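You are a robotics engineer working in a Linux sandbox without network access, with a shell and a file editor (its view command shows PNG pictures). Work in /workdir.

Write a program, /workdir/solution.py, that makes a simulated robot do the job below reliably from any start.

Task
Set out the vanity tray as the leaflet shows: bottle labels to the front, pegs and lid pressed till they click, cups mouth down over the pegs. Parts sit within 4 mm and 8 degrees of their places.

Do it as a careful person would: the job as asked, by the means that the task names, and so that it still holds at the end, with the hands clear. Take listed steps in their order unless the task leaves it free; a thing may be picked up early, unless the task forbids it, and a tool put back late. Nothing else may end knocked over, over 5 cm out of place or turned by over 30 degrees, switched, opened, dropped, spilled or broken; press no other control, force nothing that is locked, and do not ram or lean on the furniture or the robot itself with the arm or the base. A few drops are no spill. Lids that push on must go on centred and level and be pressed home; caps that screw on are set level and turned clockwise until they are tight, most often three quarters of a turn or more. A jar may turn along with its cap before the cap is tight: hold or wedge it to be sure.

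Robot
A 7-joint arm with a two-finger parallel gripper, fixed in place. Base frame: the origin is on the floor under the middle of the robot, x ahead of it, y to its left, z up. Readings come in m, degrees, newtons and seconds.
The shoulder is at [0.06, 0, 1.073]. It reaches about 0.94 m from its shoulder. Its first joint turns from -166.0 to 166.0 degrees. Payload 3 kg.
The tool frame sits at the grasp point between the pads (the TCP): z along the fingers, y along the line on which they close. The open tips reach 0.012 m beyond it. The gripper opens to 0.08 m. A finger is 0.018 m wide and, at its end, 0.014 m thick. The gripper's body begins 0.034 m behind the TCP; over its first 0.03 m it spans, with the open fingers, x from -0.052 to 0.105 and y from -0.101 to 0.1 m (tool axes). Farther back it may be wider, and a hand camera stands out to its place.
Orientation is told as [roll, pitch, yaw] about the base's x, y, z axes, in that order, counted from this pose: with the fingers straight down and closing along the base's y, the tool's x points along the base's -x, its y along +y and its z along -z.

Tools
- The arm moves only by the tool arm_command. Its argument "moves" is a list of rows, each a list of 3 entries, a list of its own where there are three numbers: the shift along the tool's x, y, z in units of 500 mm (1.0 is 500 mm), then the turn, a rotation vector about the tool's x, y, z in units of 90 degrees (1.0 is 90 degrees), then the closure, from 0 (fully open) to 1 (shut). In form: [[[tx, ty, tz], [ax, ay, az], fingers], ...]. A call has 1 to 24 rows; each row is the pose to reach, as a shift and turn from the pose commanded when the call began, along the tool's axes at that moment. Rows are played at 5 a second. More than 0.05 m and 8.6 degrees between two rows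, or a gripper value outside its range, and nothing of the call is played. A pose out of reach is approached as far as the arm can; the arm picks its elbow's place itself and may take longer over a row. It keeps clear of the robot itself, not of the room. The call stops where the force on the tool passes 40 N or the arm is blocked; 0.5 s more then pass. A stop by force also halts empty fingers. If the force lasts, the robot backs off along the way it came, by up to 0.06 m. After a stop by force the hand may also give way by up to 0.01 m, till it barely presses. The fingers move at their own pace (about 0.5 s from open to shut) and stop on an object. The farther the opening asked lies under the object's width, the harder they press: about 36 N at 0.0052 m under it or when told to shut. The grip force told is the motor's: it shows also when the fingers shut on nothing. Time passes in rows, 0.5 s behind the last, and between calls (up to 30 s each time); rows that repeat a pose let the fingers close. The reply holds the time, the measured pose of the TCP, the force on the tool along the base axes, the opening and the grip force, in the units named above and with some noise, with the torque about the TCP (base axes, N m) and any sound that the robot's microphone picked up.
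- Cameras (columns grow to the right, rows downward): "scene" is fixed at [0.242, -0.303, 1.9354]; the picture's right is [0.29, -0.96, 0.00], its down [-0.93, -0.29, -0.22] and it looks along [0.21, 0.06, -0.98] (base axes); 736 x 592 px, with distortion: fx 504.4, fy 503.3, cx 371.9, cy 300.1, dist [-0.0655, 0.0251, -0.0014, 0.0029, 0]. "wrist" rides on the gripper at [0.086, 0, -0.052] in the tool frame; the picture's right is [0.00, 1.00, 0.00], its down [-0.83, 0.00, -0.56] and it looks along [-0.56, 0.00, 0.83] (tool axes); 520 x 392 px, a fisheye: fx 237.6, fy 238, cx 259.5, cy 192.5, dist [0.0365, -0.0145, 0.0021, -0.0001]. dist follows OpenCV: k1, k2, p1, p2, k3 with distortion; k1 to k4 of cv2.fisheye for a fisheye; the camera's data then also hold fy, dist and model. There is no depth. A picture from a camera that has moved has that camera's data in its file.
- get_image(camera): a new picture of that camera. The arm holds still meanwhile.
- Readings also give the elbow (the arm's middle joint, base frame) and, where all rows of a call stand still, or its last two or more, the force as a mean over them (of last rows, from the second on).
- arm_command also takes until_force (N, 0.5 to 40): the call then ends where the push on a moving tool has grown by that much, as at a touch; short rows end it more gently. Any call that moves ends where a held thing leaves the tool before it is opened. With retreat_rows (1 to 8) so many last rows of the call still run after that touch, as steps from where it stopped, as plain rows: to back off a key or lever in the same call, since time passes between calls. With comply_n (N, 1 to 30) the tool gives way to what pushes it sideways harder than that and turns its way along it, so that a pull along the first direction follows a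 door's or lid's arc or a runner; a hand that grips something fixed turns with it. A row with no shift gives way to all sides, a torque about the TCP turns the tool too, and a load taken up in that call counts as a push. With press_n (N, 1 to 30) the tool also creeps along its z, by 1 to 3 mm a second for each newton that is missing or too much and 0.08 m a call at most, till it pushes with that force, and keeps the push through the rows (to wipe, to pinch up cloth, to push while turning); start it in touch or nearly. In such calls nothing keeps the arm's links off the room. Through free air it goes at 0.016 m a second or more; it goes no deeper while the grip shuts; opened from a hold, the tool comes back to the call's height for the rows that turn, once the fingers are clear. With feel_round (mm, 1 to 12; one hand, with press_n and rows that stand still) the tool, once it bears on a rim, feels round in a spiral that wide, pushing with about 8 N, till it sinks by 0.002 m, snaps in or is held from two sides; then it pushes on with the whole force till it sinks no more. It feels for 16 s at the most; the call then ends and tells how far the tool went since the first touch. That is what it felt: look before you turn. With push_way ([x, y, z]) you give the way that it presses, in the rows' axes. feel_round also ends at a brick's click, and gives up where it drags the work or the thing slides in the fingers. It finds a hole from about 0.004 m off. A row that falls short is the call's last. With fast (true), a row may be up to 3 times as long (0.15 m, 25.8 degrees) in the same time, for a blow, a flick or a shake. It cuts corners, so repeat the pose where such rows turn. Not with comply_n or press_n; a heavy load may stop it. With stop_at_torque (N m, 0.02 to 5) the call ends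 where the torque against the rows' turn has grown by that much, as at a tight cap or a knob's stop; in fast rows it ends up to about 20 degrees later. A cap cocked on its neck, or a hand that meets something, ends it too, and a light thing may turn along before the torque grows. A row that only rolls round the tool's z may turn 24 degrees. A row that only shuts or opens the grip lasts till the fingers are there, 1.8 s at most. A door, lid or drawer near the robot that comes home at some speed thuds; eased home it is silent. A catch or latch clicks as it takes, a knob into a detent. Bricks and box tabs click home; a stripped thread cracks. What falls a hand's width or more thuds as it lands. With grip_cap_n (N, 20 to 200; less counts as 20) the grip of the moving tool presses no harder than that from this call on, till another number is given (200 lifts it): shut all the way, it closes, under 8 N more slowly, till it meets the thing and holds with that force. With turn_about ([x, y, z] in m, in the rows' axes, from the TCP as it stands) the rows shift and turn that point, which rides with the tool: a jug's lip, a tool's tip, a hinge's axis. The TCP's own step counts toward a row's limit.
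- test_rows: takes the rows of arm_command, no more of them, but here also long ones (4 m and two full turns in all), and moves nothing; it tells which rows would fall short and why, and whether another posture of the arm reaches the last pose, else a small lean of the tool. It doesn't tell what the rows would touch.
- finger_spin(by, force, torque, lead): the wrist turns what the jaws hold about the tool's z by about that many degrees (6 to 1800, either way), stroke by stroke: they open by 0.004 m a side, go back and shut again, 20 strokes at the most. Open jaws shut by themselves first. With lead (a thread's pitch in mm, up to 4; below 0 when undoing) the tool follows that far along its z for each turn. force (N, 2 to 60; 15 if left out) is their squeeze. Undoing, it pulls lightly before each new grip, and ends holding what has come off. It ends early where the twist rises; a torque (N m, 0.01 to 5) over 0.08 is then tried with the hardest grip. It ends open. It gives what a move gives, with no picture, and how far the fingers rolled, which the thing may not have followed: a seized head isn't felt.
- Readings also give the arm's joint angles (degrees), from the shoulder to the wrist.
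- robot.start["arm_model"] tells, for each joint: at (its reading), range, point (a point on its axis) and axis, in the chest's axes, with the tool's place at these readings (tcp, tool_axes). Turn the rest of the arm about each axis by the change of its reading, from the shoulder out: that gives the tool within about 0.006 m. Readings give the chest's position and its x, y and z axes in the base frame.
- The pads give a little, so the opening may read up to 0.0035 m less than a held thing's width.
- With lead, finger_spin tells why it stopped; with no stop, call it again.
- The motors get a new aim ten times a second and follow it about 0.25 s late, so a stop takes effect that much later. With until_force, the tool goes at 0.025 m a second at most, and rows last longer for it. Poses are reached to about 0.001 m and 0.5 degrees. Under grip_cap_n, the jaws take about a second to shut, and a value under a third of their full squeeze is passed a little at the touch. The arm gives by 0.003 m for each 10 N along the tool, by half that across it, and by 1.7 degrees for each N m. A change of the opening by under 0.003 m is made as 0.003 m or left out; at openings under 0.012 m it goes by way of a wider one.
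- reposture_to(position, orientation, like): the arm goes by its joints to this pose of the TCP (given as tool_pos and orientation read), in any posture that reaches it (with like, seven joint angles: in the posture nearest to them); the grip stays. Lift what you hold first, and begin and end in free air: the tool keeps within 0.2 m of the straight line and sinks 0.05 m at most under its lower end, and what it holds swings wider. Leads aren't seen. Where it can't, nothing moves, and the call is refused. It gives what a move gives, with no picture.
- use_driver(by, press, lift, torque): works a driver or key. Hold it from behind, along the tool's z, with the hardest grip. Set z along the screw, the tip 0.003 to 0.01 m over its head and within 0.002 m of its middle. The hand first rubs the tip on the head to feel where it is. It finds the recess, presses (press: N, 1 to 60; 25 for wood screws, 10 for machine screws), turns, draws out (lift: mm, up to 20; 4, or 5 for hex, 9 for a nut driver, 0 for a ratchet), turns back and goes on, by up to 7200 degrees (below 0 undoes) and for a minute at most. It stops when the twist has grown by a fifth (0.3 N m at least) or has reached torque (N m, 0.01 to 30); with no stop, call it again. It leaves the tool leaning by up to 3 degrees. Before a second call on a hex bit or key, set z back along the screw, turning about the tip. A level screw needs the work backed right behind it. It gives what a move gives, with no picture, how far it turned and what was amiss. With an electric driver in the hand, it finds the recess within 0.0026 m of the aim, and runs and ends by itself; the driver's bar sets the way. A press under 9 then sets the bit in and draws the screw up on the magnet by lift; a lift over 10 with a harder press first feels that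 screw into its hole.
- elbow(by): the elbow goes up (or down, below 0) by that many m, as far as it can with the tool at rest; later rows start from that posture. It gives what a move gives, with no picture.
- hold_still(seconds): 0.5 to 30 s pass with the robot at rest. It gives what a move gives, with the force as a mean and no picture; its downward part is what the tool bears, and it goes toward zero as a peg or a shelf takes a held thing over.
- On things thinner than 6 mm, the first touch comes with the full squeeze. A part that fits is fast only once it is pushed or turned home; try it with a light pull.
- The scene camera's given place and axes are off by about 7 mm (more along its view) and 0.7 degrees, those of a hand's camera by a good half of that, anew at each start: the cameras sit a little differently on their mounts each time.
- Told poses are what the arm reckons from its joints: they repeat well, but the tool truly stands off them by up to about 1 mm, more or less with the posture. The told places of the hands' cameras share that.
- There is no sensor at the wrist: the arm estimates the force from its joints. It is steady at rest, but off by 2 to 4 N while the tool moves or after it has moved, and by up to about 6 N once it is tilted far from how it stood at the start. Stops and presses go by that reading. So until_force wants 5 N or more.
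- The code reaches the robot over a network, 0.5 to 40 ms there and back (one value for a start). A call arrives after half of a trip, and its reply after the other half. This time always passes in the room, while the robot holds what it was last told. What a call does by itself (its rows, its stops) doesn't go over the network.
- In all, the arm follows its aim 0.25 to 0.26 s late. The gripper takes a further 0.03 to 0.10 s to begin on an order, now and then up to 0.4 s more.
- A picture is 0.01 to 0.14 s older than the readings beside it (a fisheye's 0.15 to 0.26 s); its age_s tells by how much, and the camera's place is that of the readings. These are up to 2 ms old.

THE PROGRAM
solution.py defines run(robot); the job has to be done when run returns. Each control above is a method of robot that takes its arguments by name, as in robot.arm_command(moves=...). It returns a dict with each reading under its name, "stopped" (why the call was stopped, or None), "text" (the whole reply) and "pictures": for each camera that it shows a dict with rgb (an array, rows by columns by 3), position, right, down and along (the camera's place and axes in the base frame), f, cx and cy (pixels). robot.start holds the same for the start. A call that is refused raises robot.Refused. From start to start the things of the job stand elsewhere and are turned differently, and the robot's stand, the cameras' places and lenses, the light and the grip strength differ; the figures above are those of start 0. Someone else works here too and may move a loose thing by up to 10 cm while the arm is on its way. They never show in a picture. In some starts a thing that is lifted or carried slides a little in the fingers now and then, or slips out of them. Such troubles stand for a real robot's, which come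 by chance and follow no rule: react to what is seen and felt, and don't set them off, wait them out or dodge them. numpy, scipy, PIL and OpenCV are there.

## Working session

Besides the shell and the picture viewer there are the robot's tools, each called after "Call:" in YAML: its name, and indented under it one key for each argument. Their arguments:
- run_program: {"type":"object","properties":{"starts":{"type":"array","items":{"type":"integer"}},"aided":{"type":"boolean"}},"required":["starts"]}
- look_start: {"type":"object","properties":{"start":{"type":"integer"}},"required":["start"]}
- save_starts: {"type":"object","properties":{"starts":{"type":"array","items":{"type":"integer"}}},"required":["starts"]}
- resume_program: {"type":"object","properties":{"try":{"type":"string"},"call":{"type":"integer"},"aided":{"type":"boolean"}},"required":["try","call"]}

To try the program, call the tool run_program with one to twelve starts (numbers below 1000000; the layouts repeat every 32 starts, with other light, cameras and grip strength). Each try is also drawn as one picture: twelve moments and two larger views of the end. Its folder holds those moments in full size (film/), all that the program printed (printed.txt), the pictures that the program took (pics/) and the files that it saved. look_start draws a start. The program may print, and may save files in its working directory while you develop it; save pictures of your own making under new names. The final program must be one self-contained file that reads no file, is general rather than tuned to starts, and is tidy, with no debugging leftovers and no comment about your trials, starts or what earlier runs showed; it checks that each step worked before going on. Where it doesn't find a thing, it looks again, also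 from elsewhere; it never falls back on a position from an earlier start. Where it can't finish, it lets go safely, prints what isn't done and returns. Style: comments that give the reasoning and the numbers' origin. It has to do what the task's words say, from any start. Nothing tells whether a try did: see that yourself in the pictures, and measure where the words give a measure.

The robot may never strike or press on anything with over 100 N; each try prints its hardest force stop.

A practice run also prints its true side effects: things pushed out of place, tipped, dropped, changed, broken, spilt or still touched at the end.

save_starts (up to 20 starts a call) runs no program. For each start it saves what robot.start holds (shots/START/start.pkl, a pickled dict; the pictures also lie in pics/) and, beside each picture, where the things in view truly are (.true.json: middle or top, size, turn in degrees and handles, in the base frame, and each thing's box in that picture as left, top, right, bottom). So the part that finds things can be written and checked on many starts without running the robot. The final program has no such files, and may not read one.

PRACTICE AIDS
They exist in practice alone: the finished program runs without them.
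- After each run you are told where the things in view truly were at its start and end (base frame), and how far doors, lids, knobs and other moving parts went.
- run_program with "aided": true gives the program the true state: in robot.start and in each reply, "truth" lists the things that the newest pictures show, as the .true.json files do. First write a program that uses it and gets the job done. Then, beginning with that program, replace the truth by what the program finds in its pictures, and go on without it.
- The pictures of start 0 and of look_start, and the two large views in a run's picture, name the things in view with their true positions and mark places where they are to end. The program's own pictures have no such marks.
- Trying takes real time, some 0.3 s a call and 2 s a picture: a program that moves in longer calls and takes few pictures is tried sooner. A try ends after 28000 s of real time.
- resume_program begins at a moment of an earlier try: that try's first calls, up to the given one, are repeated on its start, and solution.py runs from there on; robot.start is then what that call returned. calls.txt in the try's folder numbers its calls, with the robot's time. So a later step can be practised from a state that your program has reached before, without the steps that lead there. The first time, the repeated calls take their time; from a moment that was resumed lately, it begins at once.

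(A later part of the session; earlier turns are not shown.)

```bash
cd /workdir && cat src/f_plan.py
```

```text
# ----------------------------------------------------------------------------------------------
# Keeping clear of things
# ----------------------------------------------------------------------------------------------

HAND_SKIN = hand_shape(spare=3).skin(9 * MM)
FINGER_SKIN = finger_shape(2 * MM).skin(4 * MM)


def gripper_skin(opening):
    spread = np.sign(FINGER_SKIN) * [0, opening / 2 - MM, 0]
    return np.vstack([HAND_SKIN, FINGER_SKIN + spread])


class Terrain:
    """The height of whatever stands on the counter. The hand only ever goes up and down between
    things, so a pose is free, with the whole way down to it, if the hand stays over this surface."""

    CELL = 2 * MM
    ORIGIN = np.array([-0.4, -1.2])
    MARGINS = (2, 4, 8, 14, 24)     # mm to the side

    def __init__(self, things, floor):
        self.height = np.full((900, 1200), floor, np.float32)
        for shape, T in things:
            corners = transform(T, shape.corners())
            (i0, j0), (i1, j1) = self.cells(corners.min(0) - 2 * MM), self.cells(corners.max(0) + 4 * MM)
            i, j = np.mgrid[i0:i1, j0:j1]
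            top = corners[:, 2].max() + 0.01
            sky = np.stack([i * self.CELL + self.ORIGIN[0], j * self.CELL + self.ORIGIN[1],
                            np.full(i.shape, top)], -1).reshape(-1, 3)
            drop = shape.entry(transform(inverse(T), sky), transform(inverse(T), sky - UP), 0.5 * MM)
            self.height[i0:i1, j0:j1] = np.maximum(self.height[i0:i1, j0:j1], top - drop.reshape(i.shape))
        self.widened = {}

    def cells(self, points):
        index = np.rint((points[..., :2] - self.ORIGIN) / self.CELL).astype(int)
        return index[..., 0].clip(0, 899), index[..., 1].clip(0, 1199)

    def surface(self, margin):
        """The heights, with everything wider by margin (mm) on all sides."""
        if margin not in self.widened:
            disc = cv2.getStructuringElement(cv2.MORPH_ELLIPSE, (abs(margin) + 1,) * 2)
            self.widened[margin] = (cv2.dilate if margin > 0 else cv2.erode)(self.height, disc)
        return self.widened[margin]

    def headroom(self, points, margin):
        """For each set of points: how far it is above everything within margin (mm) of it."""
        return (points[..., 2] - self.surface(margin)[self.cells(points)]).min(-1)

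    def bears(self, kind, T):
        """Whether a thing can rest at T: it sinks into nothing, and is propped on all sides of its middle."""
        skin = transform(T, kind.shape.skin(7 * MM))
        feet = skin[self.headroom(skin[:, None], 6) < 6 * MM] - kind.middle(T)
        return self.headroom(skin, -6) > -3 * MM and (feet @ circle(1, 0, sides=8).T > -4 * MM).any(0).all()

    def margin(self, points):
        """For each set of points: the widest of the margins (mm) that it keeps, or 0."""
        kept, free = np.zeros(len(points)), np.arange(len(points))
        for margin in self.MARGINS:
            free = free[self.headroom(points[free], margin) > 0.5 * MM]
            kept[free] = margin
        return kept


def carried(tools, points):
    """Points of the tool frame, for each of many tool poses."""
    return points @ tools[:, :3, :3].transpose(0, 2, 1) + tools[:, None, :3, 3]


def drawn_back(tool):
    """Where the hand goes as it lets go. If it lies nearly level, it can't rise before it has backed off."""
    return tool @ pose(-0.025 * UP) if tool[2, 2] > -np.cos(58 * DEG) else tool


def over(thing, tool, opening):
    """The tool raised till all of the hand is well over the thing's top."""
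    top = transform(thing.pose, thing.kind.shape.corners())[:, 2].max()
    lowest = transform(tool, gripper_skin(opening))[:, 2].min()
    return shifted(tool, max(top + 0.018 - lowest, 0.02) * UP)


def plan_route(chain, terrain, start, joints, goal, skin, lowest=0.0):
    """Tool poses from start to goal that keep the skin points over everything, or None.

    The tool swings round the shoulder, so that the first joint does most of the work. Where that
    is out of reach, it is first drawn in to where the arm is most nimble, and turned there. Where it
    can't rise over its neighbours at either end, it slips out between them."""
    end_joints, reached = chain.solve(goal[None])
    if not reached[0]:
        return None
    a, b = (np.array([*chain.polar(T[:3, 3]), T[2, 3], *tool_angles(T)]) for T in (start, goal))
    # Of the two ways round, take the one that the last joint's range allows.
    turn = (b[0] - a[0]) - (end_joints[0, 6] - joints[6])
    b[3] = a[3] + turn + wrap(b[3] - a[3] - turn)
    radii = sorted((0.62, 0.5, 0.7), key=lambda radius: abs(radius - a[1]) + abs(radius - b[1]))
    for slip, radius in product((False, True), [None] + radii):
        stations = [a, b]
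        if radius:
            stations[1:1] = [np.array([s[0], radius, *s[2:]]) for s in (a, b)]
        course = [a]
        for p, q in zip(stations, stations[1:]):
            length = np.hypot((q[0] - p[0]) * max(p[1], q[1]), q[1] - p[1])
            rows = int(max(length / 0.043, np.linalg.norm(q[3:] - p[3:]) / (7.8 * DEG))) + 1
            course += list(np.linspace(p, q, 3 * rows + 1)[1:])     # three checks to a row
        tools = np.array([pose([chain.shoulder[0] + r * np.cos(bearing),
                                chain.shoulder[1] + r * np.sin(bearing), z], tool_axes(*angles))
                          for bearing, r, z, *angles in course])
        points = carried(tools, skin)
        short = 0.025 - terrain.headroom(points, 24)
        if slip:
            away = np.minimum(*(np.linalg.norm((points - end)[..., :2], axis=2).max(1) for end in points[[0, -1]]))
            for margin in (14, 8, 4, 2):
                short[away < 6 * margin * MM] = 0.018 - terrain.headroom(points[away < 6 * margin * MM], margin)
        for _ in range(3):
            need = np.maximum(tools[:, 2, 3] + short, max(min(a[2], b[2]), lowest))
            need[[0, -1]] = np.maximum(need[[0, -1]], [a[2], b[2]])
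            need = cv2.dilate(need[None], np.ones((1, 7)))[0]
            # Up once and down once, and no higher than it takes.
            tools[:, 2, 3] = np.minimum(np.maximum.accumulate(need),
                                        np.maximum.accumulate(need[::-1])[::-1])
            way, reached = chain.solve(tools, spare=np.arange(len(tools)) > 2)
            room, margin = (0.01, 14) if slip else (0.025, 24)
            short = np.maximum(room - terrain.headroom(chain.wrist_points(way), margin), 0)
            if short.max() < MM:
                break
        reached[:3] |= tools[0, 2, 3] < a[2] + 5 * MM       # where it is, it can be
        if reached.all() and short.max() < MM and np.abs(np.diff(way[3:, 6])).max(initial=0) < 1:
            # The arm lags behind its rows; it waits a row at either corner, so as not to cut it.
            return [tools[0], *tools[::3], tools[-1], goal]
    return None


# ----------------------------------------------------------------------------------------------
# Choosing grips
# ----------------------------------------------------------------------------------------------

@dataclass(eq=False)
class Grip:
    tool: np.ndarray    # in the part's frame
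    hold: Hold
    cost: float

    @property
    def opening(self):
        return (self.hold.width + 2 * self.hold.spare) * MM


@cache
def grips_of(kind):
    grips = []
    for hold in kind.holds:
        for tilt in np.radians(hold.tilts):
            # The tips end 12 mm beyond the TCP and are 18 mm wide.
            z = hold.tips + 12 * np.cos(tilt) + 9 * abs(np.sin(tilt))
            for off in {0, -hold.slack, hold.slack}:
                grips += [Grip(upright(hold.x * MM, 0, z * MM, yaw * DEG) @ pose((off * MM, 0, 0), tool_axes(0, tilt)),
                               hold, hold.cost + abs(tilt / (18 * DEG)) ** 1.5 + 2 * bool(off))
                          for yaw in hold.yaws]
    return grips


def pinches_lying(kind, T):
    """Where a part that lies at T can be pinched: the way that the fingers close, the point between
    them, and its width (mm) there."""
    if kind is CADDY:   # so bulky that only its corners fit in the hand
        half = np.ptp(kind.shape.corners(), axis=0) / 2
        return [(T[:3, axis], kind.middle(T) + T[:3, :3] @ (np.insert(corner, axis, 0) * (half - 18 * MM)),
                 2 * half[axis] / MM) for axis in (1, 2) for corner in product((-1, 1), repeat=2) if abs(T[2, axis]) < 0.5]
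    across = unit(np.cross(UP, T[:3, 2])) if kind.shape.cones else min(T[:3, :2].T, key=lambda axis: abs(axis[2]))
    pinches = []
    for waist in np.outer(kind.waists, UP) * MM:
        outside = waist + 0.1 * across @ T[:3, :3]
        pinches.append((across, transform(T, waist), 200 * (1 - kind.shape.entry(outside, waist[None], 0)[0])))
    if kind is PEG:     # short enough to be taken by its ends, as it must be if it has rolled against a wall
        pinches += [(T[:3, 2], kind.middle(T) + off * MM * across, kind.length / MM) for off in (-6, 0, 6)]
    return pinches


def grips_lying(kind, T, terrain, pinches=None, skew=0.0):
    """Grips for a part that lies at T. One across it, with the hand tilted far towards its top, can
    stand it up, which tilts the hand as far the other way. One that is skew to it turns it as it closes."""
    itself, grips = Terrain([(kind.shape, T)], 0), []
    for closing, middle, width in pinches or pinches_lying(kind, T):
        closing = rotation(skew * UP) @ closing
        up = unit(UP - closing[2] * closing)
        axes = np.stack([np.cross(closing, up), closing, up], 1)
        span = (width + 18 * abs(np.sin(skew))) / np.cos(skew)      # between the pads' corners
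        spare = min((span - width) / 2 + np.clip(width / 4, 4.5, 7), (FULL_OPENING / MM - width) / 2)
        # What stands well is first stood on the counter, and then seated with a proper grip.
        hold = Hold(width, 0, spare=spare, final=kind.wobble > 0)
        for yaw, tilt in product((0, np.pi), np.radians(range(-64, 65, 16 if skew else 4))):
            grip = Grip(pose(middle, axes @ tool_axes(yaw, tilt)), hold, 0)
            # The hand stays off everything, but the tips' lowest corner must get under the part's middle.
            skin = transform(grip.tool, gripper_skin(grip.opening))
            rise = max(1.2 * MM - min(terrain.headroom(skin, 2), itself.headroom(skin, 2)), 0)
            bite = (12 * np.cos(tilt) + 9 * abs(np.sin(tilt))) * MM - rise
            if bite > (-2.5 if kind is SIGN else 3) * MM:
                grips.append(Grip(inverse(T) @ shifted(grip.tool, rise * UP), hold, (rise / (6 * MM)) ** 2 + abs(tilt)))
    return grips


RUN_UP = 4 * MM     # between the fingers and a part that they are about to push


def pushes(kind, T, goal, share, terrain):
    """Poses of the shut fingers, as grips, from which they can push a part that lies at T to the goal.
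    They push it at this share of its length."""
    start, end = (transform(each, share * kind.length * UP) for each in (T, goal))
    body, way, grips = transform(T, kind.shape.skin(7 * MM)), unit(end - start), []
    body = body[np.abs((body - start) @ np.cross(UP, way)) < 0.02]      # what of it is before the fingers
    track, itself = np.linspace(0, end - start, 12)[:, None], Terrain([(kind.shape, T)], 0)
    for yaw, tilt in product(np.arctan2(way[1], way[0]) + np.arange(8) * 45 * DEG, np.radians(range(-48, 49, 16))):
        tool = pose(start, tool_axes(yaw, tilt))
        skin = transform(tool, gripper_skin(0))
        tips = skin[skin[:, 2] < skin[:, 2].min() + 0.012]
        back = ((body @ way).min() - (tips @ way).max() - RUN_UP) * way
        rise = max(1.2 * MM - min(*terrain.headroom(skin + back + track, 4), itself.headroom(skin + back, 2)), 0)
        overlap = body[:, 2].max() - (tips[:, 2].min() + rise)
        if overlap > 3.5 * MM:
            grips.append(Grip(inverse(T) @ shifted(tool, back + rise * UP), Hold(0, 0, spare=0), 8 * MM / overlap))
    return grips


def grips_at(kind, T, terrain):
    return grips_lying(kind, T, terrain) if lying(T) else grips_of(kind)


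@dataclass
class Move:
    """One carry, into the part's seat or else aside; or a shove, which does not lift the part."""
    cost: float
    thing: Thing = None
    grip: Grip = None
    place: Place = None
    shove: bool = False


NO_MOVE = Move(np.inf)


class Planner:
    """Weighs the ways in which one part can be taken and set down. A cost of 1 is about as bad as
    a hand tilted by 18 degrees or passing within 8 mm of something."""

    CROWDING = {24: 0, 14: 0.3, 8: 1, 4: 2.5, 2: 6, 0: np.inf}  # the cost of each margin (mm)

    def __init__(self, arm, world, thing, ignore=()):
        self.arm, self.chain, self.world, self.thing = arm, arm.chain, world, thing
        self.terrain = world.terrain(thing, *ignore)
        self.grips = self.untried(grips_at(thing.kind, thing.pose, self.terrain))
        self.seats = [seat.pose for seat in world.seats(thing)]

    def untried(self, grips):
        return [grip for grip in grips
                if not any(np.allclose(grip.tool, failed.tool, atol=2 * MM) for failed in self.thing.failed)]

    def costs(self, grips, poses):
        """How awkward each grip is with the part at each pose; inf where it can't be done."""
        costs = np.full((len(grips), len(poses)), np.inf)
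        tools = (np.array(poses) @ np.reshape([grip.tool for grip in grips], (-1, 1, 4, 4))).reshape(-1, 4, 4)
        openings = np.repeat([grip.opening for grip in grips], len(poses))
        for opening in set(openings):
            # Round parts bring the hand to the same pose in many ways.
            index = np.flatnonzero(openings == opening)
            _, first, same = np.unique(tools[index].round(4) + 0.0, axis=0,
                                       return_index=True, return_inverse=True)
            batches = np.array_split(tools[index[first]], len(first) // 200 + 1)
            costs.flat[index] = np.concatenate([self.tool_costs(b, opening) for b in batches])[same.ravel()]
        return costs

    def tool_costs(self, tools, opening):
        margins = self.terrain.margin(carried(tools, gripper_skin(opening)))
        tilts = np.degrees(np.arccos(-tools[:, 2, 2].clip(-1, 1)))      # of the hand as it is, lying parts too
        costs = np.where(tilts < 76, (tilts / 55) ** 6, np.inf) + [self.CROWDING[margin] for margin in margins]
        free = np.flatnonzero(np.isfinite(costs))
        if len(free):
            joints, reached = self.chain.solve(tools[free])
            reached &= self.chain.solve(pose(0.05 * UP) @ tools[free])[1]       # to lift it
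            wrist = self.chain.wrist_points(joints)
            costs[free[~reached | (self.terrain.headroom(wrist, 8) < 4 * MM)]] = np.inf
            # Corrections need room in the joints: mind a nearly stretched or tightly folded elbow.
            elbow = joints[:, 3] / DEG
            costs[free] += (np.maximum(0, 52 - elbow) / 9) ** 2 + np.maximum(0, elbow - 150) / 4
        return costs

    def snags(self, grips, T, leaving=False):
        """For each grip: inf if with the part at T the hand would meet the part itself, or else 0."""
        itself = Terrain([(self.thing.kind.shape, T)], 0)
        tools = [drawn_back(T @ grip.tool) if leaving else T @ grip.tool for grip in grips]
        margin = 0 if lying(T) else 2       # grips for a lying part are made with a margin already
        return np.array([0 if itself.headroom(transform(tool, gripper_skin(grip.opening)), margin) > 0 else np.inf
                         for tool, grip in zip(tools, grips)])

    def own_costs(self, grips, T):
        return self.snags(grips, T) + [grip.cost for grip in grips]

    def leaving(self, grips, goals):
        """How awkward each grip is with the part at each of these goals, which differ only in place and turn."""
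        return self.costs(grips, goals) + self.snags(grips, goals[0], leaving=True)[:, None]

    def seating_with(self, grips):
        costs = np.full((len(grips), len(self.seats)), np.inf)
        final = np.flatnonzero([grip.hold.final for grip in grips])
        costs[final] = self.leaving([grips[i] for i in final], self.seats)
        return costs

    @cached_property
    def taking(self):
        return self.costs(self.grips, [self.thing.pose])[:, 0] + self.own_costs(self.grips, self.thing.pose)

    @cached_property
    def seating(self):
        return self.seating_with(self.grips)

    def load(self, grip):
        """The skin of the hand with the part in it."""
        part = transform(inverse(grip.tool), self.thing.kind.shape.skin(7 * MM))
        return np.vstack([gripper_skin(grip.opening), part])

    def cheapest(self, costs, grips, goals):
        """Of a table of costs by grip and goal, the least one for which there are ways, too."""
        arm, chain, costs, terrain = self.arm, self.chain, costs.copy(), self.world.terrain()
        for _ in range(20):
            if not np.isfinite(costs).any():
                break
            i, j = np.unravel_index(costs.argmin(), costs.shape)
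            grip = grips[i]
            start, goal = self.thing.pose @ grip.tool, goals[j] @ grip.tool
            if not plan_route(chain, terrain, arm.tool, arm.joints, over(self.thing, start, grip.opening),
                              gripper_skin(grip.opening)):
                costs[i] = np.inf
            elif not plan_route(chain, self.terrain, start, chain.solve(start[None])[0][0], goal, self.load(grip)):
                costs[i, j] = np.inf
            else:
                return costs[i, j], grip, j
        return np.inf, None, 0

    def direct(self):
        cost, grip, j = self.cheapest(self.taking[:, None] + self.seating, self.grips, self.seats)
        return Move(cost, self.thing, grip, self.world.seats(self.thing)[j])

    def spots(self, places, rest):
        return [upright(*place, self.world.counter, yaw) @ rest for place in places for yaw in np.arange(12) * 30 * DEG]

    def aside(self, places, rest=np.eye(4)):
        """To one of these places, resting so, and turned so that the next carry is easy."""
        kind = self.thing.kind
        if not len(places):
            return NO_MOVE
        spots = self.spots(places, rest)
        again = grips_at(kind, spots[0], Terrain([], self.world.counter))
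        onward = self.seating_with(again).min(1)
        if lying(rest):
            stood = self.leaving(again, self.spots(places, np.eye(4))).min(1)
            onward = np.minimum(onward, stood + kind.wobble + 4)
        onward += self.own_costs(again, spots[0])
        second = onward.argsort()[:16]
        # If the seat is hemmed in for now, any turn will do for a part that is to stand.
        later = (self.costs([again[i] for i in second], spots) + onward[second, None]).min(
            0, initial=np.inf if lying(rest) else 20)
        best = later.argsort()[:48]
        spots, later = [spots[j] for j in best], later[best]
        # Standing a part up leaves so few of the grips that all must be tried.
        first = np.flatnonzero(np.isfinite(self.taking)) if lying(self.thing.pose) else self.taking.argsort()[:8]
        grips = [self.grips[i] for i in first]
        cost, grip, j = self.cheapest(self.taking[first, None] + self.leaving(grips, spots) + later, grips, spots)
        return Move(cost + (0 if lying(rest) else kind.wobble), self.thing, grip, Place(spots[j]))

    def free_places(self, shun=(), rest=np.eye(4)):
        """Roomy places within easy reach, where the counter is sure to be: amid the things as found."""
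        size = np.linalg.norm(transform(rest, self.thing.kind.shape.corners())[:, :2], axis=1).max()
        places = np.mgrid[-0.2:1:0.015, -1:1:0.015].reshape(2, -1).T
        places = places[self.world.extent.find_simplex(places) >= 0]
        low, tall = (cv2.distanceTransform((self.terrain.height < self.world.counter + height).astype(np.uint8),
                                           cv2.DIST_L2, 3)[self.terrain.cells(places)] * Terrain.CELL
                     for height in (2 * MM, 40 * MM))
        merit = np.minimum(tall, 0.12) - 0.5 * np.maximum(np.abs(self.chain.polar(places)[1] - 0.57) - 0.1, 0)
        for point in shun:
            merit -= np.maximum(0.22 - np.linalg.norm(places - point[:2], axis=1), 0)
        merit[low < size + 12 * MM] = -np.inf
        chosen = []
        while len(chosen) < (12 if lying(rest) else 4) and np.isfinite(merit.max()):
            chosen.append(places[merit.argmax()])
            merit[np.linalg.norm(places - chosen[-1], axis=1) < 0.09] = -np.inf
        return chosen

    def rescue(self):
        """For a part that has fallen over: straight to its seat, or stood up, or else laid where there is room."""
        kind, T = self.thing.kind, self.thing.pose
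        move = min(self.direct(), self.aside(self.free_places()), key=lambda move: move.cost)
        # The caddy gets from its side to its foot by way of its end. The lid lies farther over than
        # the hand can turn, but it rights itself if it is let go at 64 degrees.
        for tip, spin in kind.lies + ((64, 0),) * (kind is LID):
            rests = [kind.resting(tip, spin + turn) for turn in (range(0, 360, 2) if kind.shape.cones else (0, 180))]
            rests.sort(key=lambda rest: -rest[2, :3] @ T[2, :3])        # the side that is up stays up
            for rest in rests[:2 if kind is CADDY else 1]:
                if np.isinf(move.cost):
                    move = self.aside(self.free_places(rest=rest), rest)
        return move

    def shoves(self):
        """The ways to push a fallen part, along it, across it or at one end, and to turn it between
        the fingers: (its new pose, grips, cost)."""
        kind, T, terrain = self.thing.kind, self.thing.pose, self.terrain

        def swung(pivot, angle):
            return upright(*pivot, angle) @ pose(-pivot) @ T

        ways = circle(1, 0, sides=4) @ rotation(np.arctan2(T[1, 2], T[0, 2]) * UP).T
        for way, distance in product(ways, np.array([7, 13, 19, 26, 50, 75, 100, 130, 160]) * MM):
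            goal = shifted(T, distance * way)
            if distance < 0.03 or self.world.extent.find_simplex(kind.middle(goal)[:2]) >= 0:
                yield goal, pushes(kind, T, goal, 0.5, terrain), distance / 0.02
        for share, distance in product((0.12, 0.88), np.array([14, -14, 28, -28]) * MM):
            goal = swung(transform(T, round(1 - share) * kind.length * UP), distance / kind.length)
            yield goal, pushes(kind, T, goal, share, terrain), 1 + abs(distance) / 0.02
        for pinch, skew in product(pinches_lying(kind, T), np.radians([20, -20, 35, -35, 50, -50])):
            if abs(transform(inverse(T), pinch[1])[2] / kind.length - 0.5) < 0.3:   # an end would slip away
                yield swung(pinch[1], skew), grips_lying(kind, T, terrain, [pinch], skew), 3 * abs(skew)

    def shove(self):
        """For a fallen part that no grip gets at: a shove to where one does."""
        kind, T, terrain, moves = self.thing.kind, self.thing.pose, self.terrain, [NO_MOVE]
        for goal, grips, effort in self.shoves():
            swept = carried(np.array([between(T, goal, share) for share in np.linspace(0, 1, 12)]), kind.shape.skin(7 * MM))
            grips = self.untried(grips)
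            if grips and terrain.headroom(swept, -6).min() > -3 * MM and terrain.bears(kind, goal):
                later = self.costs(grips_lying(kind, goal, terrain), [goal]).min(initial=np.inf)
                end = T if grips[0].opening else goal       # the hand stays put while it turns the part
                costs = self.costs(grips, [T, end]).sum(1) + self.own_costs(grips, T) + later + effort
                cost, grip, _ = self.cheapest(costs[:, None], grips, [end])
                moves.append(Move(cost, self.thing, grip, Place(goal), shove=True))
        return min(moves, key=lambda move: move.cost)

    def ease(self):
        return self.taking.min(initial=np.inf) + (0 if lying(self.thing.pose) else self.seating.min())


def clearing(planner, movable):
    """A carry that gets one of these parts out of the way, if that helps."""
    arm, world, thing = planner.arm, planner.world, planner.thing
    ends = [thing.pose[:3, 3], planner.seats[0][:3, 3]]
    limit = Planner(arm, world, thing, movable).ease() + 3
    if planner.ease() <= limit:
        return NO_MOVE
    # Imagine them all gone, then put back those that do no harm, the farthest first.
    movable = sorted(movable, key=lambda other: -np.linalg.norm(other.pose[:3, 3] - ends, axis=1).min())
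    for other in movable:
        rest = [each for each in movable if each is not other]
        if Planner(arm, world, thing, rest).ease() <= limit:
            movable = rest
    for other in reversed(movable):
        mover = Planner(arm, world, other)
        move = mover.aside(mover.free_places(shun=ends))
        if np.isfinite(move.cost):
            return move
    return NO_MOVE


def next_move(arm, world, thing):
    """The next carry on the way to having this part seated: straight there if that is easy enough,
    else to a place where it can be taken anew, or else of another part that is in the way."""
    planner = Planner(arm, world, thing)
    move = planner.rescue() if lying(thing.pose) else planner.direct()
    if move.cost < (np.inf if lying(thing.pose) else 8):
        return move
    if np.isfinite(planner.ease()) and not lying(thing.pose):
        aside = planner.aside(planner.free_places())
        move = aside if aside.cost + 4 < move.cost else move
    if move.cost < 14:
        return move
    parts = [other for other in world.standing(thing) if other.seat and np.isfinite(other.kind.wobble)]
    cleared = clearing(planner, [other for other in parts if not other.seated])
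    if cleared.grip or move.grip:
        return cleared if cleared.grip else move
    if lying(thing.pose) and np.isinf(planner.ease()):
        move = planner.shove()
    # As the last resort, a part that is set in already comes out again for a while.
    return move if move.grip else clearing(planner, [other for other in parts
                                                     if not other.clicked and not world.contents(other)])
```

```bash
cd /workdir && cat src/d_find.py
```

```text
# ----------------------------------------------------------------------------------------------
# Finding things
# ----------------------------------------------------------------------------------------------

# Ratings. Things in their true places get 0.3 to 0.9, chance matches with other things seldom over 0.25.
GONE, FOUND, SURE, PLAIN = 0.12, 0.2, 0.28, 0.55


def note(*words):
    print(*words)


def likeness(tints, colour):
    """From 0 to 1. Shade and gloss change brightness a lot, and strong colours more than pale ones."""
    spread = 0.075 + 0.1 * np.hypot(*colour[:2])
    apart = np.maximum(tints, np.float32([-1, -1, BLACK[2]])) - np.float32(colour)
    return np.exp(-0.5 * ((apart / np.float32([spread, spread, 0.55])) ** 2).sum(-1))


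def hue_match(tints, colour):
    """From 0 to 1. It keeps what is merely grey, like the tray or a shadow, from passing for a pale colour."""
    hue = np.subtract(colour, WHITE)[:2]
    if np.linalg.norm(hue) < 0.055:
        return 1
    return np.clip(2 * (tints[..., :2] - WHITE[:2]) @ hue / (hue @ hue), 0.2, 1)


def colour_match(colour, points, views, others=()):
    """How well the pictures show this colour at these points."""
    tints = np.vstack([view.tints_at(points[view.clear(points, others)]) for view in views])
    return likeness(tints, colour).mean() if len(tints) else 0.0


class Search:
    """Seeks things on a patch of the counter.

    The pictures are laid on level planes. On the plane at the height of a thing's top, that top
    shows in its true form and in the same place in all of them, while everything else blurs."""

    def __init__(self, views, frame, size, cell, others=()):
        self.views, self.frame, self.cell, self.others = views, frame, cell, list(others)
        x, y = (np.arange(-side / 2, side / 2, cell) for side in size)
        self.grid = np.stack(np.meshgrid(x, y, 0.0), -1)[:, :, 0].astype(np.float32)
        self.planes = {}
        self.terrain = Terrain(self.others, frame[2, 3])

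    def plane(self, height):
        """At this height (mm): the edges, as doubled directions, and the tints."""
        if height not in self.planes:
            points = transform(self.frame, self.grid + height * MM * UP)
            total = np.full(points.shape[:2], 0.3, np.float32)
            edges, tints = np.zeros(total.shape, np.complex64), np.zeros(points.shape, np.float32)
            for view in self.views:
                sparse = points[1::3, 1::3]
                clear = view.clear(sparse.reshape(-1, 3), self.others).reshape(sparse.shape[:2])
                if not clear.any():
                    continue
                distance = np.linalg.norm(sparse - view.eye, axis=2)
                # A picture counts by the pixels that it spends on the place.
                weight = clear * (view.eye[2] - sparse[..., 2]).clip(0) / distance ** 3
                weight = cv2.resize(weight.astype(np.float32), points.shape[1::-1])
                blur = 0.35 * self.cell * view.focal[0] / max(distance[clear].min(), 0.1)
                image = cv2.GaussianBlur(view.rgb, (0, 0), max(blur, 0.6))
                laid = view.sample(view.project(points)[0], image)
                slope = (cv2.Sobel(laid, -1, 1, 0) + 1j * cv2.Sobel(laid, -1, 0, 1)) / 8
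                doubled = (slope ** 2).mean(2)
                # Shadows make broad slopes, edges narrow ones; the grain's are up to about 1.5.
                sharp = cv2.morphologyEx(np.sqrt(np.abs(doubled)), cv2.MORPH_TOPHAT, np.ones((5, 5))) ** 2
                edges += weight * doubled / (np.abs(doubled) + 1e-6) * sharp / (sharp + 1.5 ** 2)
                tints += weight[..., None] * view.tint(laid)
                total += weight
            self.planes[height] = edges / total, tints / total[..., None]
        return self.planes[height]

    def scan(self, thing, rest, turn):
        """Slides and turns the resting thing over the patch: the (score, pose) of each peak."""
        kind, eye = thing.kind, transform(inverse(rest), 0.4 * UP)
        points, tangents, _ = kind.shape.edges(eye)
        tangents = tangents @ rest[:3, :3].T
        crown = np.flatnonzero(~kind.shape.hides(eye, points, -0.4 * MM) & (np.abs(tangents[:, 2]) < 0.7))
        crown = crown[::len(crown) // 90 + 1]
        points, tangents, core = transform(rest, points[crown]), tangents[crown], kind.colour_points(rest)
        size = np.linalg.norm(points[:, :2], axis=1).max()
        turn = turn or (np.pi if lying(rest) else kind.period * DEG / 2)
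        yaws = np.arange(-turn, turn, 1.5 * self.cell / size) if turn else [0.0]
        pad = int(size / self.cell) + 3
        rows, columns = self.grid.shape[:2]

        def padded(image):
            return np.pad(cv2.GaussianBlur(image.astype(np.float32), (0, 0), 0.7), pad)

        def windows(images, samples):
            corners = (np.rint(samples[:, :2] / self.cell).astype(int) + pad).tolist()
            return [image[row:row + rows, column:column + columns] for image, (column, row) in zip(images, corners)]

        def at_levels(samples, make):
            levels = [3 * round(z / MM / 3) for z in samples[:, 2]]
            images = {z: padded(make(*self.plane(z))) for z in set(levels)}
            return [images[z] for z in levels]

        real, imaginary = (at_levels(points, lambda edges, _: part(edges)) for part in (np.real, np.imag))
        colours = at_levels(core, lambda _, seen: likeness(seen, thing.colour) ** 0.5 * hue_match(seen, thing.colour))
        best, best_yaw = np.full((rows, columns), -1.0, np.float32), np.zeros((rows, columns))
        for yaw in yaws:
            axes = rotation(yaw * UP).T
            x, y, _ = (tangents @ axes).T
            score = np.zeros((rows, columns), np.float32)
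            for images, factors in ((real, y * y - x * x), (imaginary, -2 * x * y)):
                for window, factor in zip(windows(images, points @ axes), factors / len(points)):
                    cv2.scaleAdd(window, factor, score, score)
            if len(core):
                score *= sum(windows(colours, core @ axes)) / len(core)
            best_yaw[score > best] = yaw
            best = np.maximum(best, score)
        peaks = np.argwhere((best == cv2.dilate(best, np.ones((7, 7), np.uint8))) & (best > 0.01))
        peaks = sorted(map(tuple, peaks), key=lambda at: -best[at])[:20]
        return [(best[at], self.frame @ upright(*self.grid[at], best_yaw[at]) @ rest) for at in peaks]

    def candidates(self, thing, count, rests=(np.eye(4),), turn=None):
        """The likeliest poses of the thing, resting in one of these ways and turned by up to turn."""
        peaks = [peak for rest in rests for peak in self.scan(thing, rest, turn)]
        return [T for _, T in sorted(peaks, key=lambda peak: -peak[0])[:count]]


def ways_to_rest(kind):
    """The poses in which a thing may be found over a point of the counter, in groups by likelihood."""
    yield [kind.resting()] * (kind is not SIGN)
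    if kind.holds:
        on_tray = (TRAY_FLOOR, TRAY_TOP)
        yield [kind.resting(*lie) for lie in kind.lies]
        yield [kind.resting(*lie, level) for lie in kind.lies + ((0, 0),) * (kind is not SIGN) for level in on_tray]
        # With one end up on something, in steps that the search can tell apart.
        length = kind.length / MM
        slopes = np.degrees(np.arcsin(np.arange(12, min(0.7 * length, 110), 12) / length))
        yield [kind.resting(tip + side * slope, spin, level) for tip, spin in kind.lies
               for slope in slopes for side in (-1, 1) for level in (0, TRAY_TOP - 4)
               ] + [kind.resting(90, 90 + roll) for roll in (-20, 20) if kind is SIGN]


def leanings(kind, T):
    """Poses of a thing that leans, with its top where it is when it stands at T."""
    top = pose(kind.length * UP)
    return [T @ top @ pose(axes=rotation(lean * DEG * way)) @ inverse(top)
            for lean in (6, 12, 19, 27) for way in circle(1, 0, sides=8)]


def top_first(kind, T, views, others):
    """A lying part's pose, turned end for end if need be. The long boxes have yellow tops, and
    the others have their names printed near their tops."""
    width, thickness, length = np.ptp(kind.shape.corners(), axis=0)
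    turned = kind.end_for_end(T)
    if kind.shape.cones or kind is CADDY:
        note("   ends", [sum(view.confirms(kind.shape, each, others) for view in views) for each in (T, turned)])
        # An edge that should show and does not counts against a pose.
        return max(T, turned, key=lambda each: sum(
            view.confirms(kind.shape, each, others) - 0.25 * len(view.visible_edges(kind.shape, each, others)[0])
            for view in views))
    if kind in (KIT, COMB):
        top = [(length - 2 * MM) * UP]
        return max(T, turned, key=lambda each: colour_match(YELLOW, transform(each, top), views, others))
    marks = np.zeros(2)
    for view, side in product(views, (-1, 1)):
        across, along = np.meshgrid(np.linspace(-0.35, 0.35, 15) * width, np.linspace(0.76, 0.85, 9) * length)
        ends = transform(T, [np.stack([across, 0 * across + side * thickness / 2, z], -1)
                             for z in (along, length - along)])
        sight = view.eye - ends.mean((0, 1, 2))
        if view.clear(ends[:, ::4, ::7].reshape(-1, 3), others).all():
            weight = max(side * T[:3, 1] @ unit(sight) - 0.2, 0) / (sight @ sight)
            marks += weight * view.tints_at(ends)[..., 2].std(2).mean(1)
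    note("   marks", marks)
    return T if marks[0] >= marks[1] else turned


ROUND_ABOUT = np.arange(0, 360, 2) * DEG       # a bottle's wall, counted from its -y ...
LABEL_LEVELS = np.arange(21.0, 57.0, 0.5)       # ... and the heights (mm) of its label


def label_band(half_width):
    """For each turn of the label: where round the wall a centred mark of this half width is."""
    apart = np.abs(wrap(ROUND_ABOUT[:, None] - ROUND_ABOUT)) / DEG
    return np.clip((half_width - apart) / 6 + 0.5, 0, 1)


def unrolled(T, view, others):
    """The wall of a bottle at T, laid flat: its tints, its print, and how squarely each column shows."""
    normals = np.stack([np.sin(ROUND_ABOUT), -np.cos(ROUND_ABOUT), 0 * ROUND_ABOUT], 1)
    wall = transform(T, (13.9 * normals[:, None] + LABEL_LEVELS[:, None] * UP) * MM)
    facing = (unit(view.eye - wall.mean(1)) * (normals @ T[:3, :3].T)).sum(1)
    clear = view.clear(wall[:, 4::8].reshape(-1, 3), others).reshape(len(wall), -1).all(1)
    tints = view.tints_at(wall)
    # Print is darker than the blank paper over and under it, whatever the shading.
    ink = cv2.morphologyEx(cv2.GaussianBlur(tints[..., 2], (0, 0), 1.5), cv2.MORPH_BLACKHAT, np.ones((1, 19)))
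    return tints, ink, facing * clear


def label_misfit(bottle, view, others):
    """For each turn of the label: how badly that would explain a picture from afar.

    The label is pale paper that reaches 62 degrees to either side; on the white bottle only its
    lines of print show."""
    tints, ink, facing = unrolled(bottle.pose, view, others)
    # A column counts by the square of the pixels that a degree of it takes up.
    weight = (facing > 0.25) * (0.1 * facing / np.linalg.norm(view.eye - bottle.pose[:3, 3] - 0.04 * UP)) ** 2

    def compare(seen, half_width):
        return (label_band(half_width) - seen.clip(0, 1)) ** 2 @ weight

    if bottle.colour != WHITE:
        own = np.array(bottle.colour[:2])
        return 3 * compare(1.6 - 2 * np.median(tints[..., :2], 1) @ own / (own @ own), 62)
    lines = [(grey_closing(ink[:, np.abs(LABEL_LEVELS - level) < 2.6].max(1), 5, mode="wrap"), half_width)
             for level, half_width in bottle.lines]
    return sum(compare((line - 0.02) / 0.06, half_width - 2) for line, half_width in lines)


def label_turn(bottle, sightings, others):
    """The label's turn from close by, in (view, bottle's pose) pairs; None if its print does not show."""
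    expected = sum(label_band(half_width)[..., None] * np.exp(-0.5 * ((LABEL_LEVELS - level) / 1.5) ** 2)
                   for level, half_width in bottle.lines)[..., 5:-7].reshape(len(ROUND_ABOUT), -1)
    match = 0
    for view, T in sightings:
        _, ink, facing = unrolled(T, view, others)
        ink = ink[:, 5:-7]      # without the paper's edges
        weight = np.repeat(np.clip(facing / max(facing.max(), 0.3) - 0.4, 0, 0.25), ink.shape[1]) + 1e-9
        weight /= weight.sum()
        seen, wanted = ink.ravel() - ink.ravel() @ weight, expected - (expected @ weight)[:, None]
        match += wanted @ (weight * seen) / np.sqrt((wanted ** 2 @ weight + 1e-3) * (seen ** 2 @ weight + 1e-6))
    # A label that faces the camera correlates by 0.6 to 0.9, a bare wall by under 0.3.
    return wrap(ROUND_ABOUT[match.argmax()]) if match.max() > 0.5 * len(sightings) else None


def swayed(kind, place):
    """The poses that the sign can have in a slot, from tipped against one side to the other.
    It is so thin that a fit which starts over a degree off takes one of its faces for the other."""
    if kind is not SIGN or not place.host:
        return []
    most = 1.7 * MM / place.depth       # its play, over the slot's depth
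    return [place.pose @ stepped([0, tip * place.depth / 2, 0, tip, 0, 0])
            for tip in np.linspace(-most, most, 2 * int(most / DEG) + 1)]


def caught(kind, place):
    """The poses in which a part can come to rest at its place without being properly in."""
    if kind is SIGN and place.host:
        # It can stick with one corner in its slot, which is 62 mm long, and its edge on the slot's end.
        cocked, (forward, *_, back) = [], swayed(kind, place)
        for side, slope in product((-1, 1), np.radians(range(12, 44, 6))):
            inside = min(place.depth / np.sin(slope), 62 * MM * np.cos(slope))
            cocked.append(pose((side * 31 * MM, 0, place.depth), rotation((0, -side * slope, 0)))
                          @ pose((side * (30 * MM - inside), 0, 0)))
        return [T @ turn for T in (forward, back) for turn in cocked]
    half = kind.shape.corners()[:, :2].max(0)
    if half.min() < 15 * MM or not 0 < place.depth < 12 * MM:
        return []           # a slim part would fall either in or over
    poses = []
    for way in np.array([(1, 0, 0), (-1, 0, 0), (0, 1, 0), (0, -1, 0)]):    # the side that is up on the rim
        reach = half @ np.abs(way[:2])
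        tipped = pose(-reach * way, rotation(np.cross(way, UP) * np.arcsin(place.depth / (2 * reach))))
        poses.append(place.pose @ tipped @ pose((reach + 2.5 * MM) * way))
    return poses


def least(misfit):
    """The index of the best turn. Where several fit alike, as on a side not yet seen, the middle one."""
    return (gaussian_filter1d(misfit, 1, mode="wrap") + 0.02 * gaussian_filter1d(misfit, 20, mode="wrap")).argmin()


@dataclass
class Sighting:
    pose: np.ndarray = None
    rating: float = 0
    host: Thing = None      # what the thing seems to stand in


def likeliest(*sightings):
    return max(sightings, key=lambda sighting: sighting.rating, default=Sighting())


class World:
    """What is known of where things are."""

    def __init__(self):
        self.things = make_things()
        self.tray = self.things["tray"]
        self.counter = COUNTER
        self.extent = None      # the part of the counter on which things were found
        self.carried = None

    def standing(self, *but):
        return [thing for thing in self.things.values()
                if thing.pose is not None and thing is not self.carried and thing not in but]

    def obstacles(self, *but):
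        return [(thing.kind.shape, thing.pose) for thing in self.standing(*but)]

    def terrain(self, *but):
        return Terrain(self.obstacles(*but), self.counter)

    def put(self, thing, T):
        """Sets a thing's pose, and with it those of all that stands in it."""
        for other in self.contents(thing):
            self.put(other, T @ inverse(thing.pose) @ other.pose)
        thing.pose = T

    def seats(self, thing):
        host, *place = thing.seat
        return [Place(upright(*np.array(place) * MM, turn * DEG), self.things[host], thing.depth * MM)
                for turn in thing.turns]

    def ready_for(self, thing):
        """Whether what the part goes into, or over, is in place."""
        needed = self.things[thing.covers or thing.seat[0]]
        return needed is self.tray or needed.seated

    def check_seat(self, thing):
        """Notes whether the part is where it belongs, by somewhat less than the task allows."""
        def sits_in(seat):
            turn = lean_of(thing.pose) if len(thing.turns) > 2 else gap(thing.pose, seat.pose)[1]
            return gap(thing.pose, seat.pose)[0] < 3.5 * MM and lean_of(thing.pose) < 6 * DEG and turn < 7 * DEG

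        thing.seated = (bool(thing.seat) and self.ready_for(thing) and (thing.clicked or not thing.clicks)
                        and any(map(sits_in, self.seats(thing))))
        if thing.seated:
            thing.host = self.things[thing.seat[0]]

    def contents(self, thing):
        return [other for other in self.things.values() if other.host is thing]

    def forget(self, thing):
        thing.pose = None
        for each in [thing] + self.contents(thing):
            each.host, each.seated = None, False

    def refine(self, thing, T, views, doubt=3 * MM, free=False):
        """Fits a resting thing that is within about doubt of T: its pose and a rating from 0 to 1.
        If free, its height and lean are as doubtful as its place."""
        kind, others = thing.kind, self.obstacles(thing)
        corners = transform(T, kind.shape.corners())
        middle = (corners.min(0) + corners.max(0)) / 2
        views = sorted((view for view in views if view.project(corners)[1].any()),
                       key=lambda view: np.linalg.norm(view.eye - middle))[:7]
        if not views:
            return T, 0.0
        reach = np.clip(1.5 * doubt * views[0].focal[0] / np.linalg.norm(views[0].eye - middle), 3, 14)
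        size = np.linalg.norm(corners[:, :2] - middle[:2], axis=1).max()
        turn = doubt / size if kind.period or lean_of(T) > 10 * DEG else 0
        if kind is SIGN and lean_of(T) < 20 * DEG:
            turn = 0.2 * DEG    # its slot tells its turn better than its own edges do
        # The slim things that come in holders have play there, and may lean.
        height, lean = 0.5 * MM, 1.5 * DEG if thing.home or lean_of(T) > 2 * DEG else 0
        if free:
            height, lean = doubt, 5 * DEG
        elif abs(lean_of(T) - 90 * DEG) < 0.1 * DEG:    # it lies flat on something level
            height, lean = 0.1 * MM, 0
        T, fit = fit_pose(kind.shape, T, views, [doubt, doubt, height, lean, lean, turn],
                          np.rint(np.geomspace(reach, 2, 4 + 3 * free)), others)
        colour = colour_match(thing.colour, kind.colour_points(T), views, others) if thing.colour else 1
        return T, fit.support * colour * min(fit.count / 30, 1)

    def realign(self, host, views):
        """Measures anew, from close by, what a part is about to be set into."""
        start, doubt = host.pose, 1.5 * MM
        if host.seated:     # what it holds may hide it, but it has little play in its pocket
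            self.realign(host.host, views)
            start, doubt = min((seat.pose for seat in self.seats(host)), key=lambda T: gap(T, host.pose)[1]), 0.7 * MM
        self.put(host, self.refine(host, start, views, doubt)[0])
        note("  host", host.name, 1000 * (host.pose[:3, 3] - start[:3, 3]))

    def vacant(self, thing, T):
        """Whether no other thing is known to be where this one would be."""
        inner = transform(T, thing.kind.shape.corners().mean(0)[None])
        return not any(shape.hides(transform(inverse(at), inner + MM), transform(inverse(at), inner), 0)[0]
                       for shape, at in self.obstacles(thing, *self.contents(thing)))

    def best(self, thing, guesses, views, doubt=3 * MM):
        rated = [self.refine(thing, T, views, doubt) for T in guesses]
        return max(rated, key=lambda pair: pair[1], default=(None, 0.0))

    def remeasure(self, thing, views, doubt=3 * MM):
        """Fits a thing that should be where it was."""
        sways = [T for place in self.places(thing) if place.host is thing.host for T in swayed(thing.kind, place)]
        return self.best(thing, [thing.pose] + sways, views, 0.5 * MM if sways else doubt)

    def missing(self, things, view):
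        """Those of these things whose places the picture shows well, but not them."""
        gone = []
        for thing in things:
            others = self.obstacles(thing)
            core = thing.kind.colour_points(thing.pose)
            if (len(core) and np.linalg.norm(core.mean(0) - view.eye) < 0.33 and view.clear(core, others).mean() > 0.7
                    and len(view.visible_edges(thing.kind.shape, thing.pose, others)[0]) >= 30):
                rating = self.remeasure(thing, [view])[1]
                if rating < 0.25: note(f"   review {thing.name} {rating:.2f} at {np.linalg.norm(core.mean(0) - view.eye):.2f}", _n())
                if rating < GONE:
                    gone.append(thing)
        return gone

    def home(self, thing):
        holder, x, z = thing.home
        return Place(pose((x * MM, 0, z * MM)), self.things[holder], 0.03)

    def places(self, thing):
        """What a part can stand in, as far as that has been found: its holder, and its seat."""
        places = ([self.home(thing)] if thing.home else []) + (self.seats(thing)[:1] if thing.seat else [])
        return [place for place in places if place.host.pose is not None]

    def search_for(self, thing, search, groups=4):
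        """The likeliest pose on the patch. The odder a pose, the more it has to show."""
        kind, doubt = thing.kind, 1.2 * search.cell

        def sighting(guess, oddness, free=False):
            T, rating = self.refine(thing, guess, search.views, doubt, free)
            return Sighting(T, rating * (1 if search.terrain.bears(kind, T) else 0.7) - oddness)

        best, guesses = Sighting(), []
        for oddness, rests in zip(0.03 * np.arange(groups), ways_to_rest(kind)):
            new = [T for T in search.candidates(thing, 12, rests) if self.vacant(thing, T)][:8]
            found = likeliest(*(sighting(T, oddness) for T in new))
            note(f"   search {thing.name} {oddness:.2f} {len(rests)} {found.rating:.2f}")
            best = likeliest(best, found)
            if best.rating > PLAIN and not lying(best.pose):
                return best
            if new:
                guesses += [found.pose] + (new[:6] if lying(found.pose) else leanings(kind, found.pose))
        if groups > 3 and kind.holds:   # it may be propped on a rim, or lean on another part
            found = likeliest(*(sighting(T, 0.1, free=True) for T in guesses))
            note(f"   search free {found.rating:.2f}")
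            best = likeliest(best, found)
        return best

    def search_round(self, thing, near, views):
        """Seeks a thing within 14 cm of this pose."""
        kind = thing.kind
        size = np.linalg.norm(kind.shape.corners()[:, :2], axis=1).max()
        cell = np.clip(size / 25, 2.5 * MM, 5 * MM)
        there = Sighting(*self.refine(thing, near, views, 1.2 * cell))
        note(f"   relocate {thing.name} there {there.rating:.2f}")
        if thing.host:
            still = Sighting(*self.remeasure(thing, views), thing.host)
            if still.rating > max(there.rating - 0.1, FOUND) and gap(still.pose, thing.pose)[0] < 4 * MM:
                return still
        patch = (0.28 + max(2 * size, kind.length),) * 2
        others = self.obstacles(thing, *self.contents(thing))
        search = Search(views, upright(*kind.middle(near)[:2], self.counter), patch, cell, others)
        options = [self.search_for(thing, search)]
        if search.terrain.bears(kind, there.pose):
            options.append(Sighting(there.pose, there.rating - 0.03 * lying(near)))
        # It may have fallen back into its holder, or into its seat.
        for place in self.places(thing):
            if gap(place.pose, near)[0] < 0.14:
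                T, rating = self.best(thing, [place.pose] + swayed(kind, place) + caught(kind, place), views, 1.5 * MM)
                options.append(Sighting(T, rating + 0.03, place.host))
        return likeliest(*options)

    def whole_counter(self, views, *but):
        return Search(views, self.tray.pose @ pose((0, 0.03, 0)), (1.36, 0.66), 2.5 * MM, self.obstacles(*but))

    def accept(self, thing, sighting, views):
        """Takes a sighting for true, and settles what the thing's form leaves open."""
        T, last, kind = sighting.pose, thing.pose, thing.kind
        if lying(T):
            T = top_first(kind, T, views, self.obstacles(thing))
            if kind is SIGN:
                thing.turns = (0, 180)      # its faces are printed alike
        elif last is not None and not lying(last):
            # Of the turns that look alike, the nearest: what stands in the thing has not changed sides.
            turn = yaw_of(T) - yaw_of(last)
            T = T @ upright(0, 0, 0, (wrap(turn, kind.period * DEG) if kind.period else 0) - turn)
        if last is None or gap(T, last)[0] > 4 * MM:
            thing.seated, thing.clicked, thing.label = False, False, 0
        thing.host = sighting.host
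        self.put(thing, T)
        self.read_label(thing, views)

    def read_label(self, thing, views):
        """Adds these pictures to what is known of a bottle's label, and turns its pose to match."""
        if thing.kind is BOTTLE and not thing.seated and not lying(thing.pose):
            misfit = thing.label + sum(label_misfit(thing, view, self.obstacles(thing)) for view in views)
            thing.label = np.roll(misfit, -least(misfit))
            thing.pose = thing.pose @ upright(0, 0, 0, ROUND_ABOUT[least(misfit)])

    def take_stock(self, views):
        """Finds the things that have no pose yet, standing as they were handed out."""
        def settle(thing, sighting):
            if sighting.rating < 0.3: note("found", thing.name, round(sighting.rating, 2))
            if sighting.rating > FOUND:
                self.accept(thing, sighting, views)

        leaflet = self.things["leaflet"]
        if leaflet.pose is None:    # it stands behind the tray, facing the front
            search = Search(views, self.tray.pose @ pose((0.1, 0.25, 0)), (1.0, 0.4), 5 * MM, self.obstacles())
            settle(leaflet, Sighting(*self.best(leaflet, search.candidates(leaflet, 3, turn=35 * DEG), views, 8 * MM)))
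        # White things show faintly on the white counter, so they are sought once the rest is masked.
        for white in (False, True):
            search = self.whole_counter(views)
            for thing in self.things.values():
                if thing.pose is None and thing is not leaflet and (thing.colour == WHITE) == white:
                    home = thing.home and self.home(thing)
                    if home and home.host.pose is not None:
                        sways = swayed(thing.kind, home)
                        T, rating = self.best(thing, sways or [home.pose], views, 0.5 * MM if sways else 2 * MM)
                        settle(thing, Sighting(T, rating, home.host))
                    if thing.pose is None:
                        settle(thing, self.search_for(thing, search, groups=1))
```

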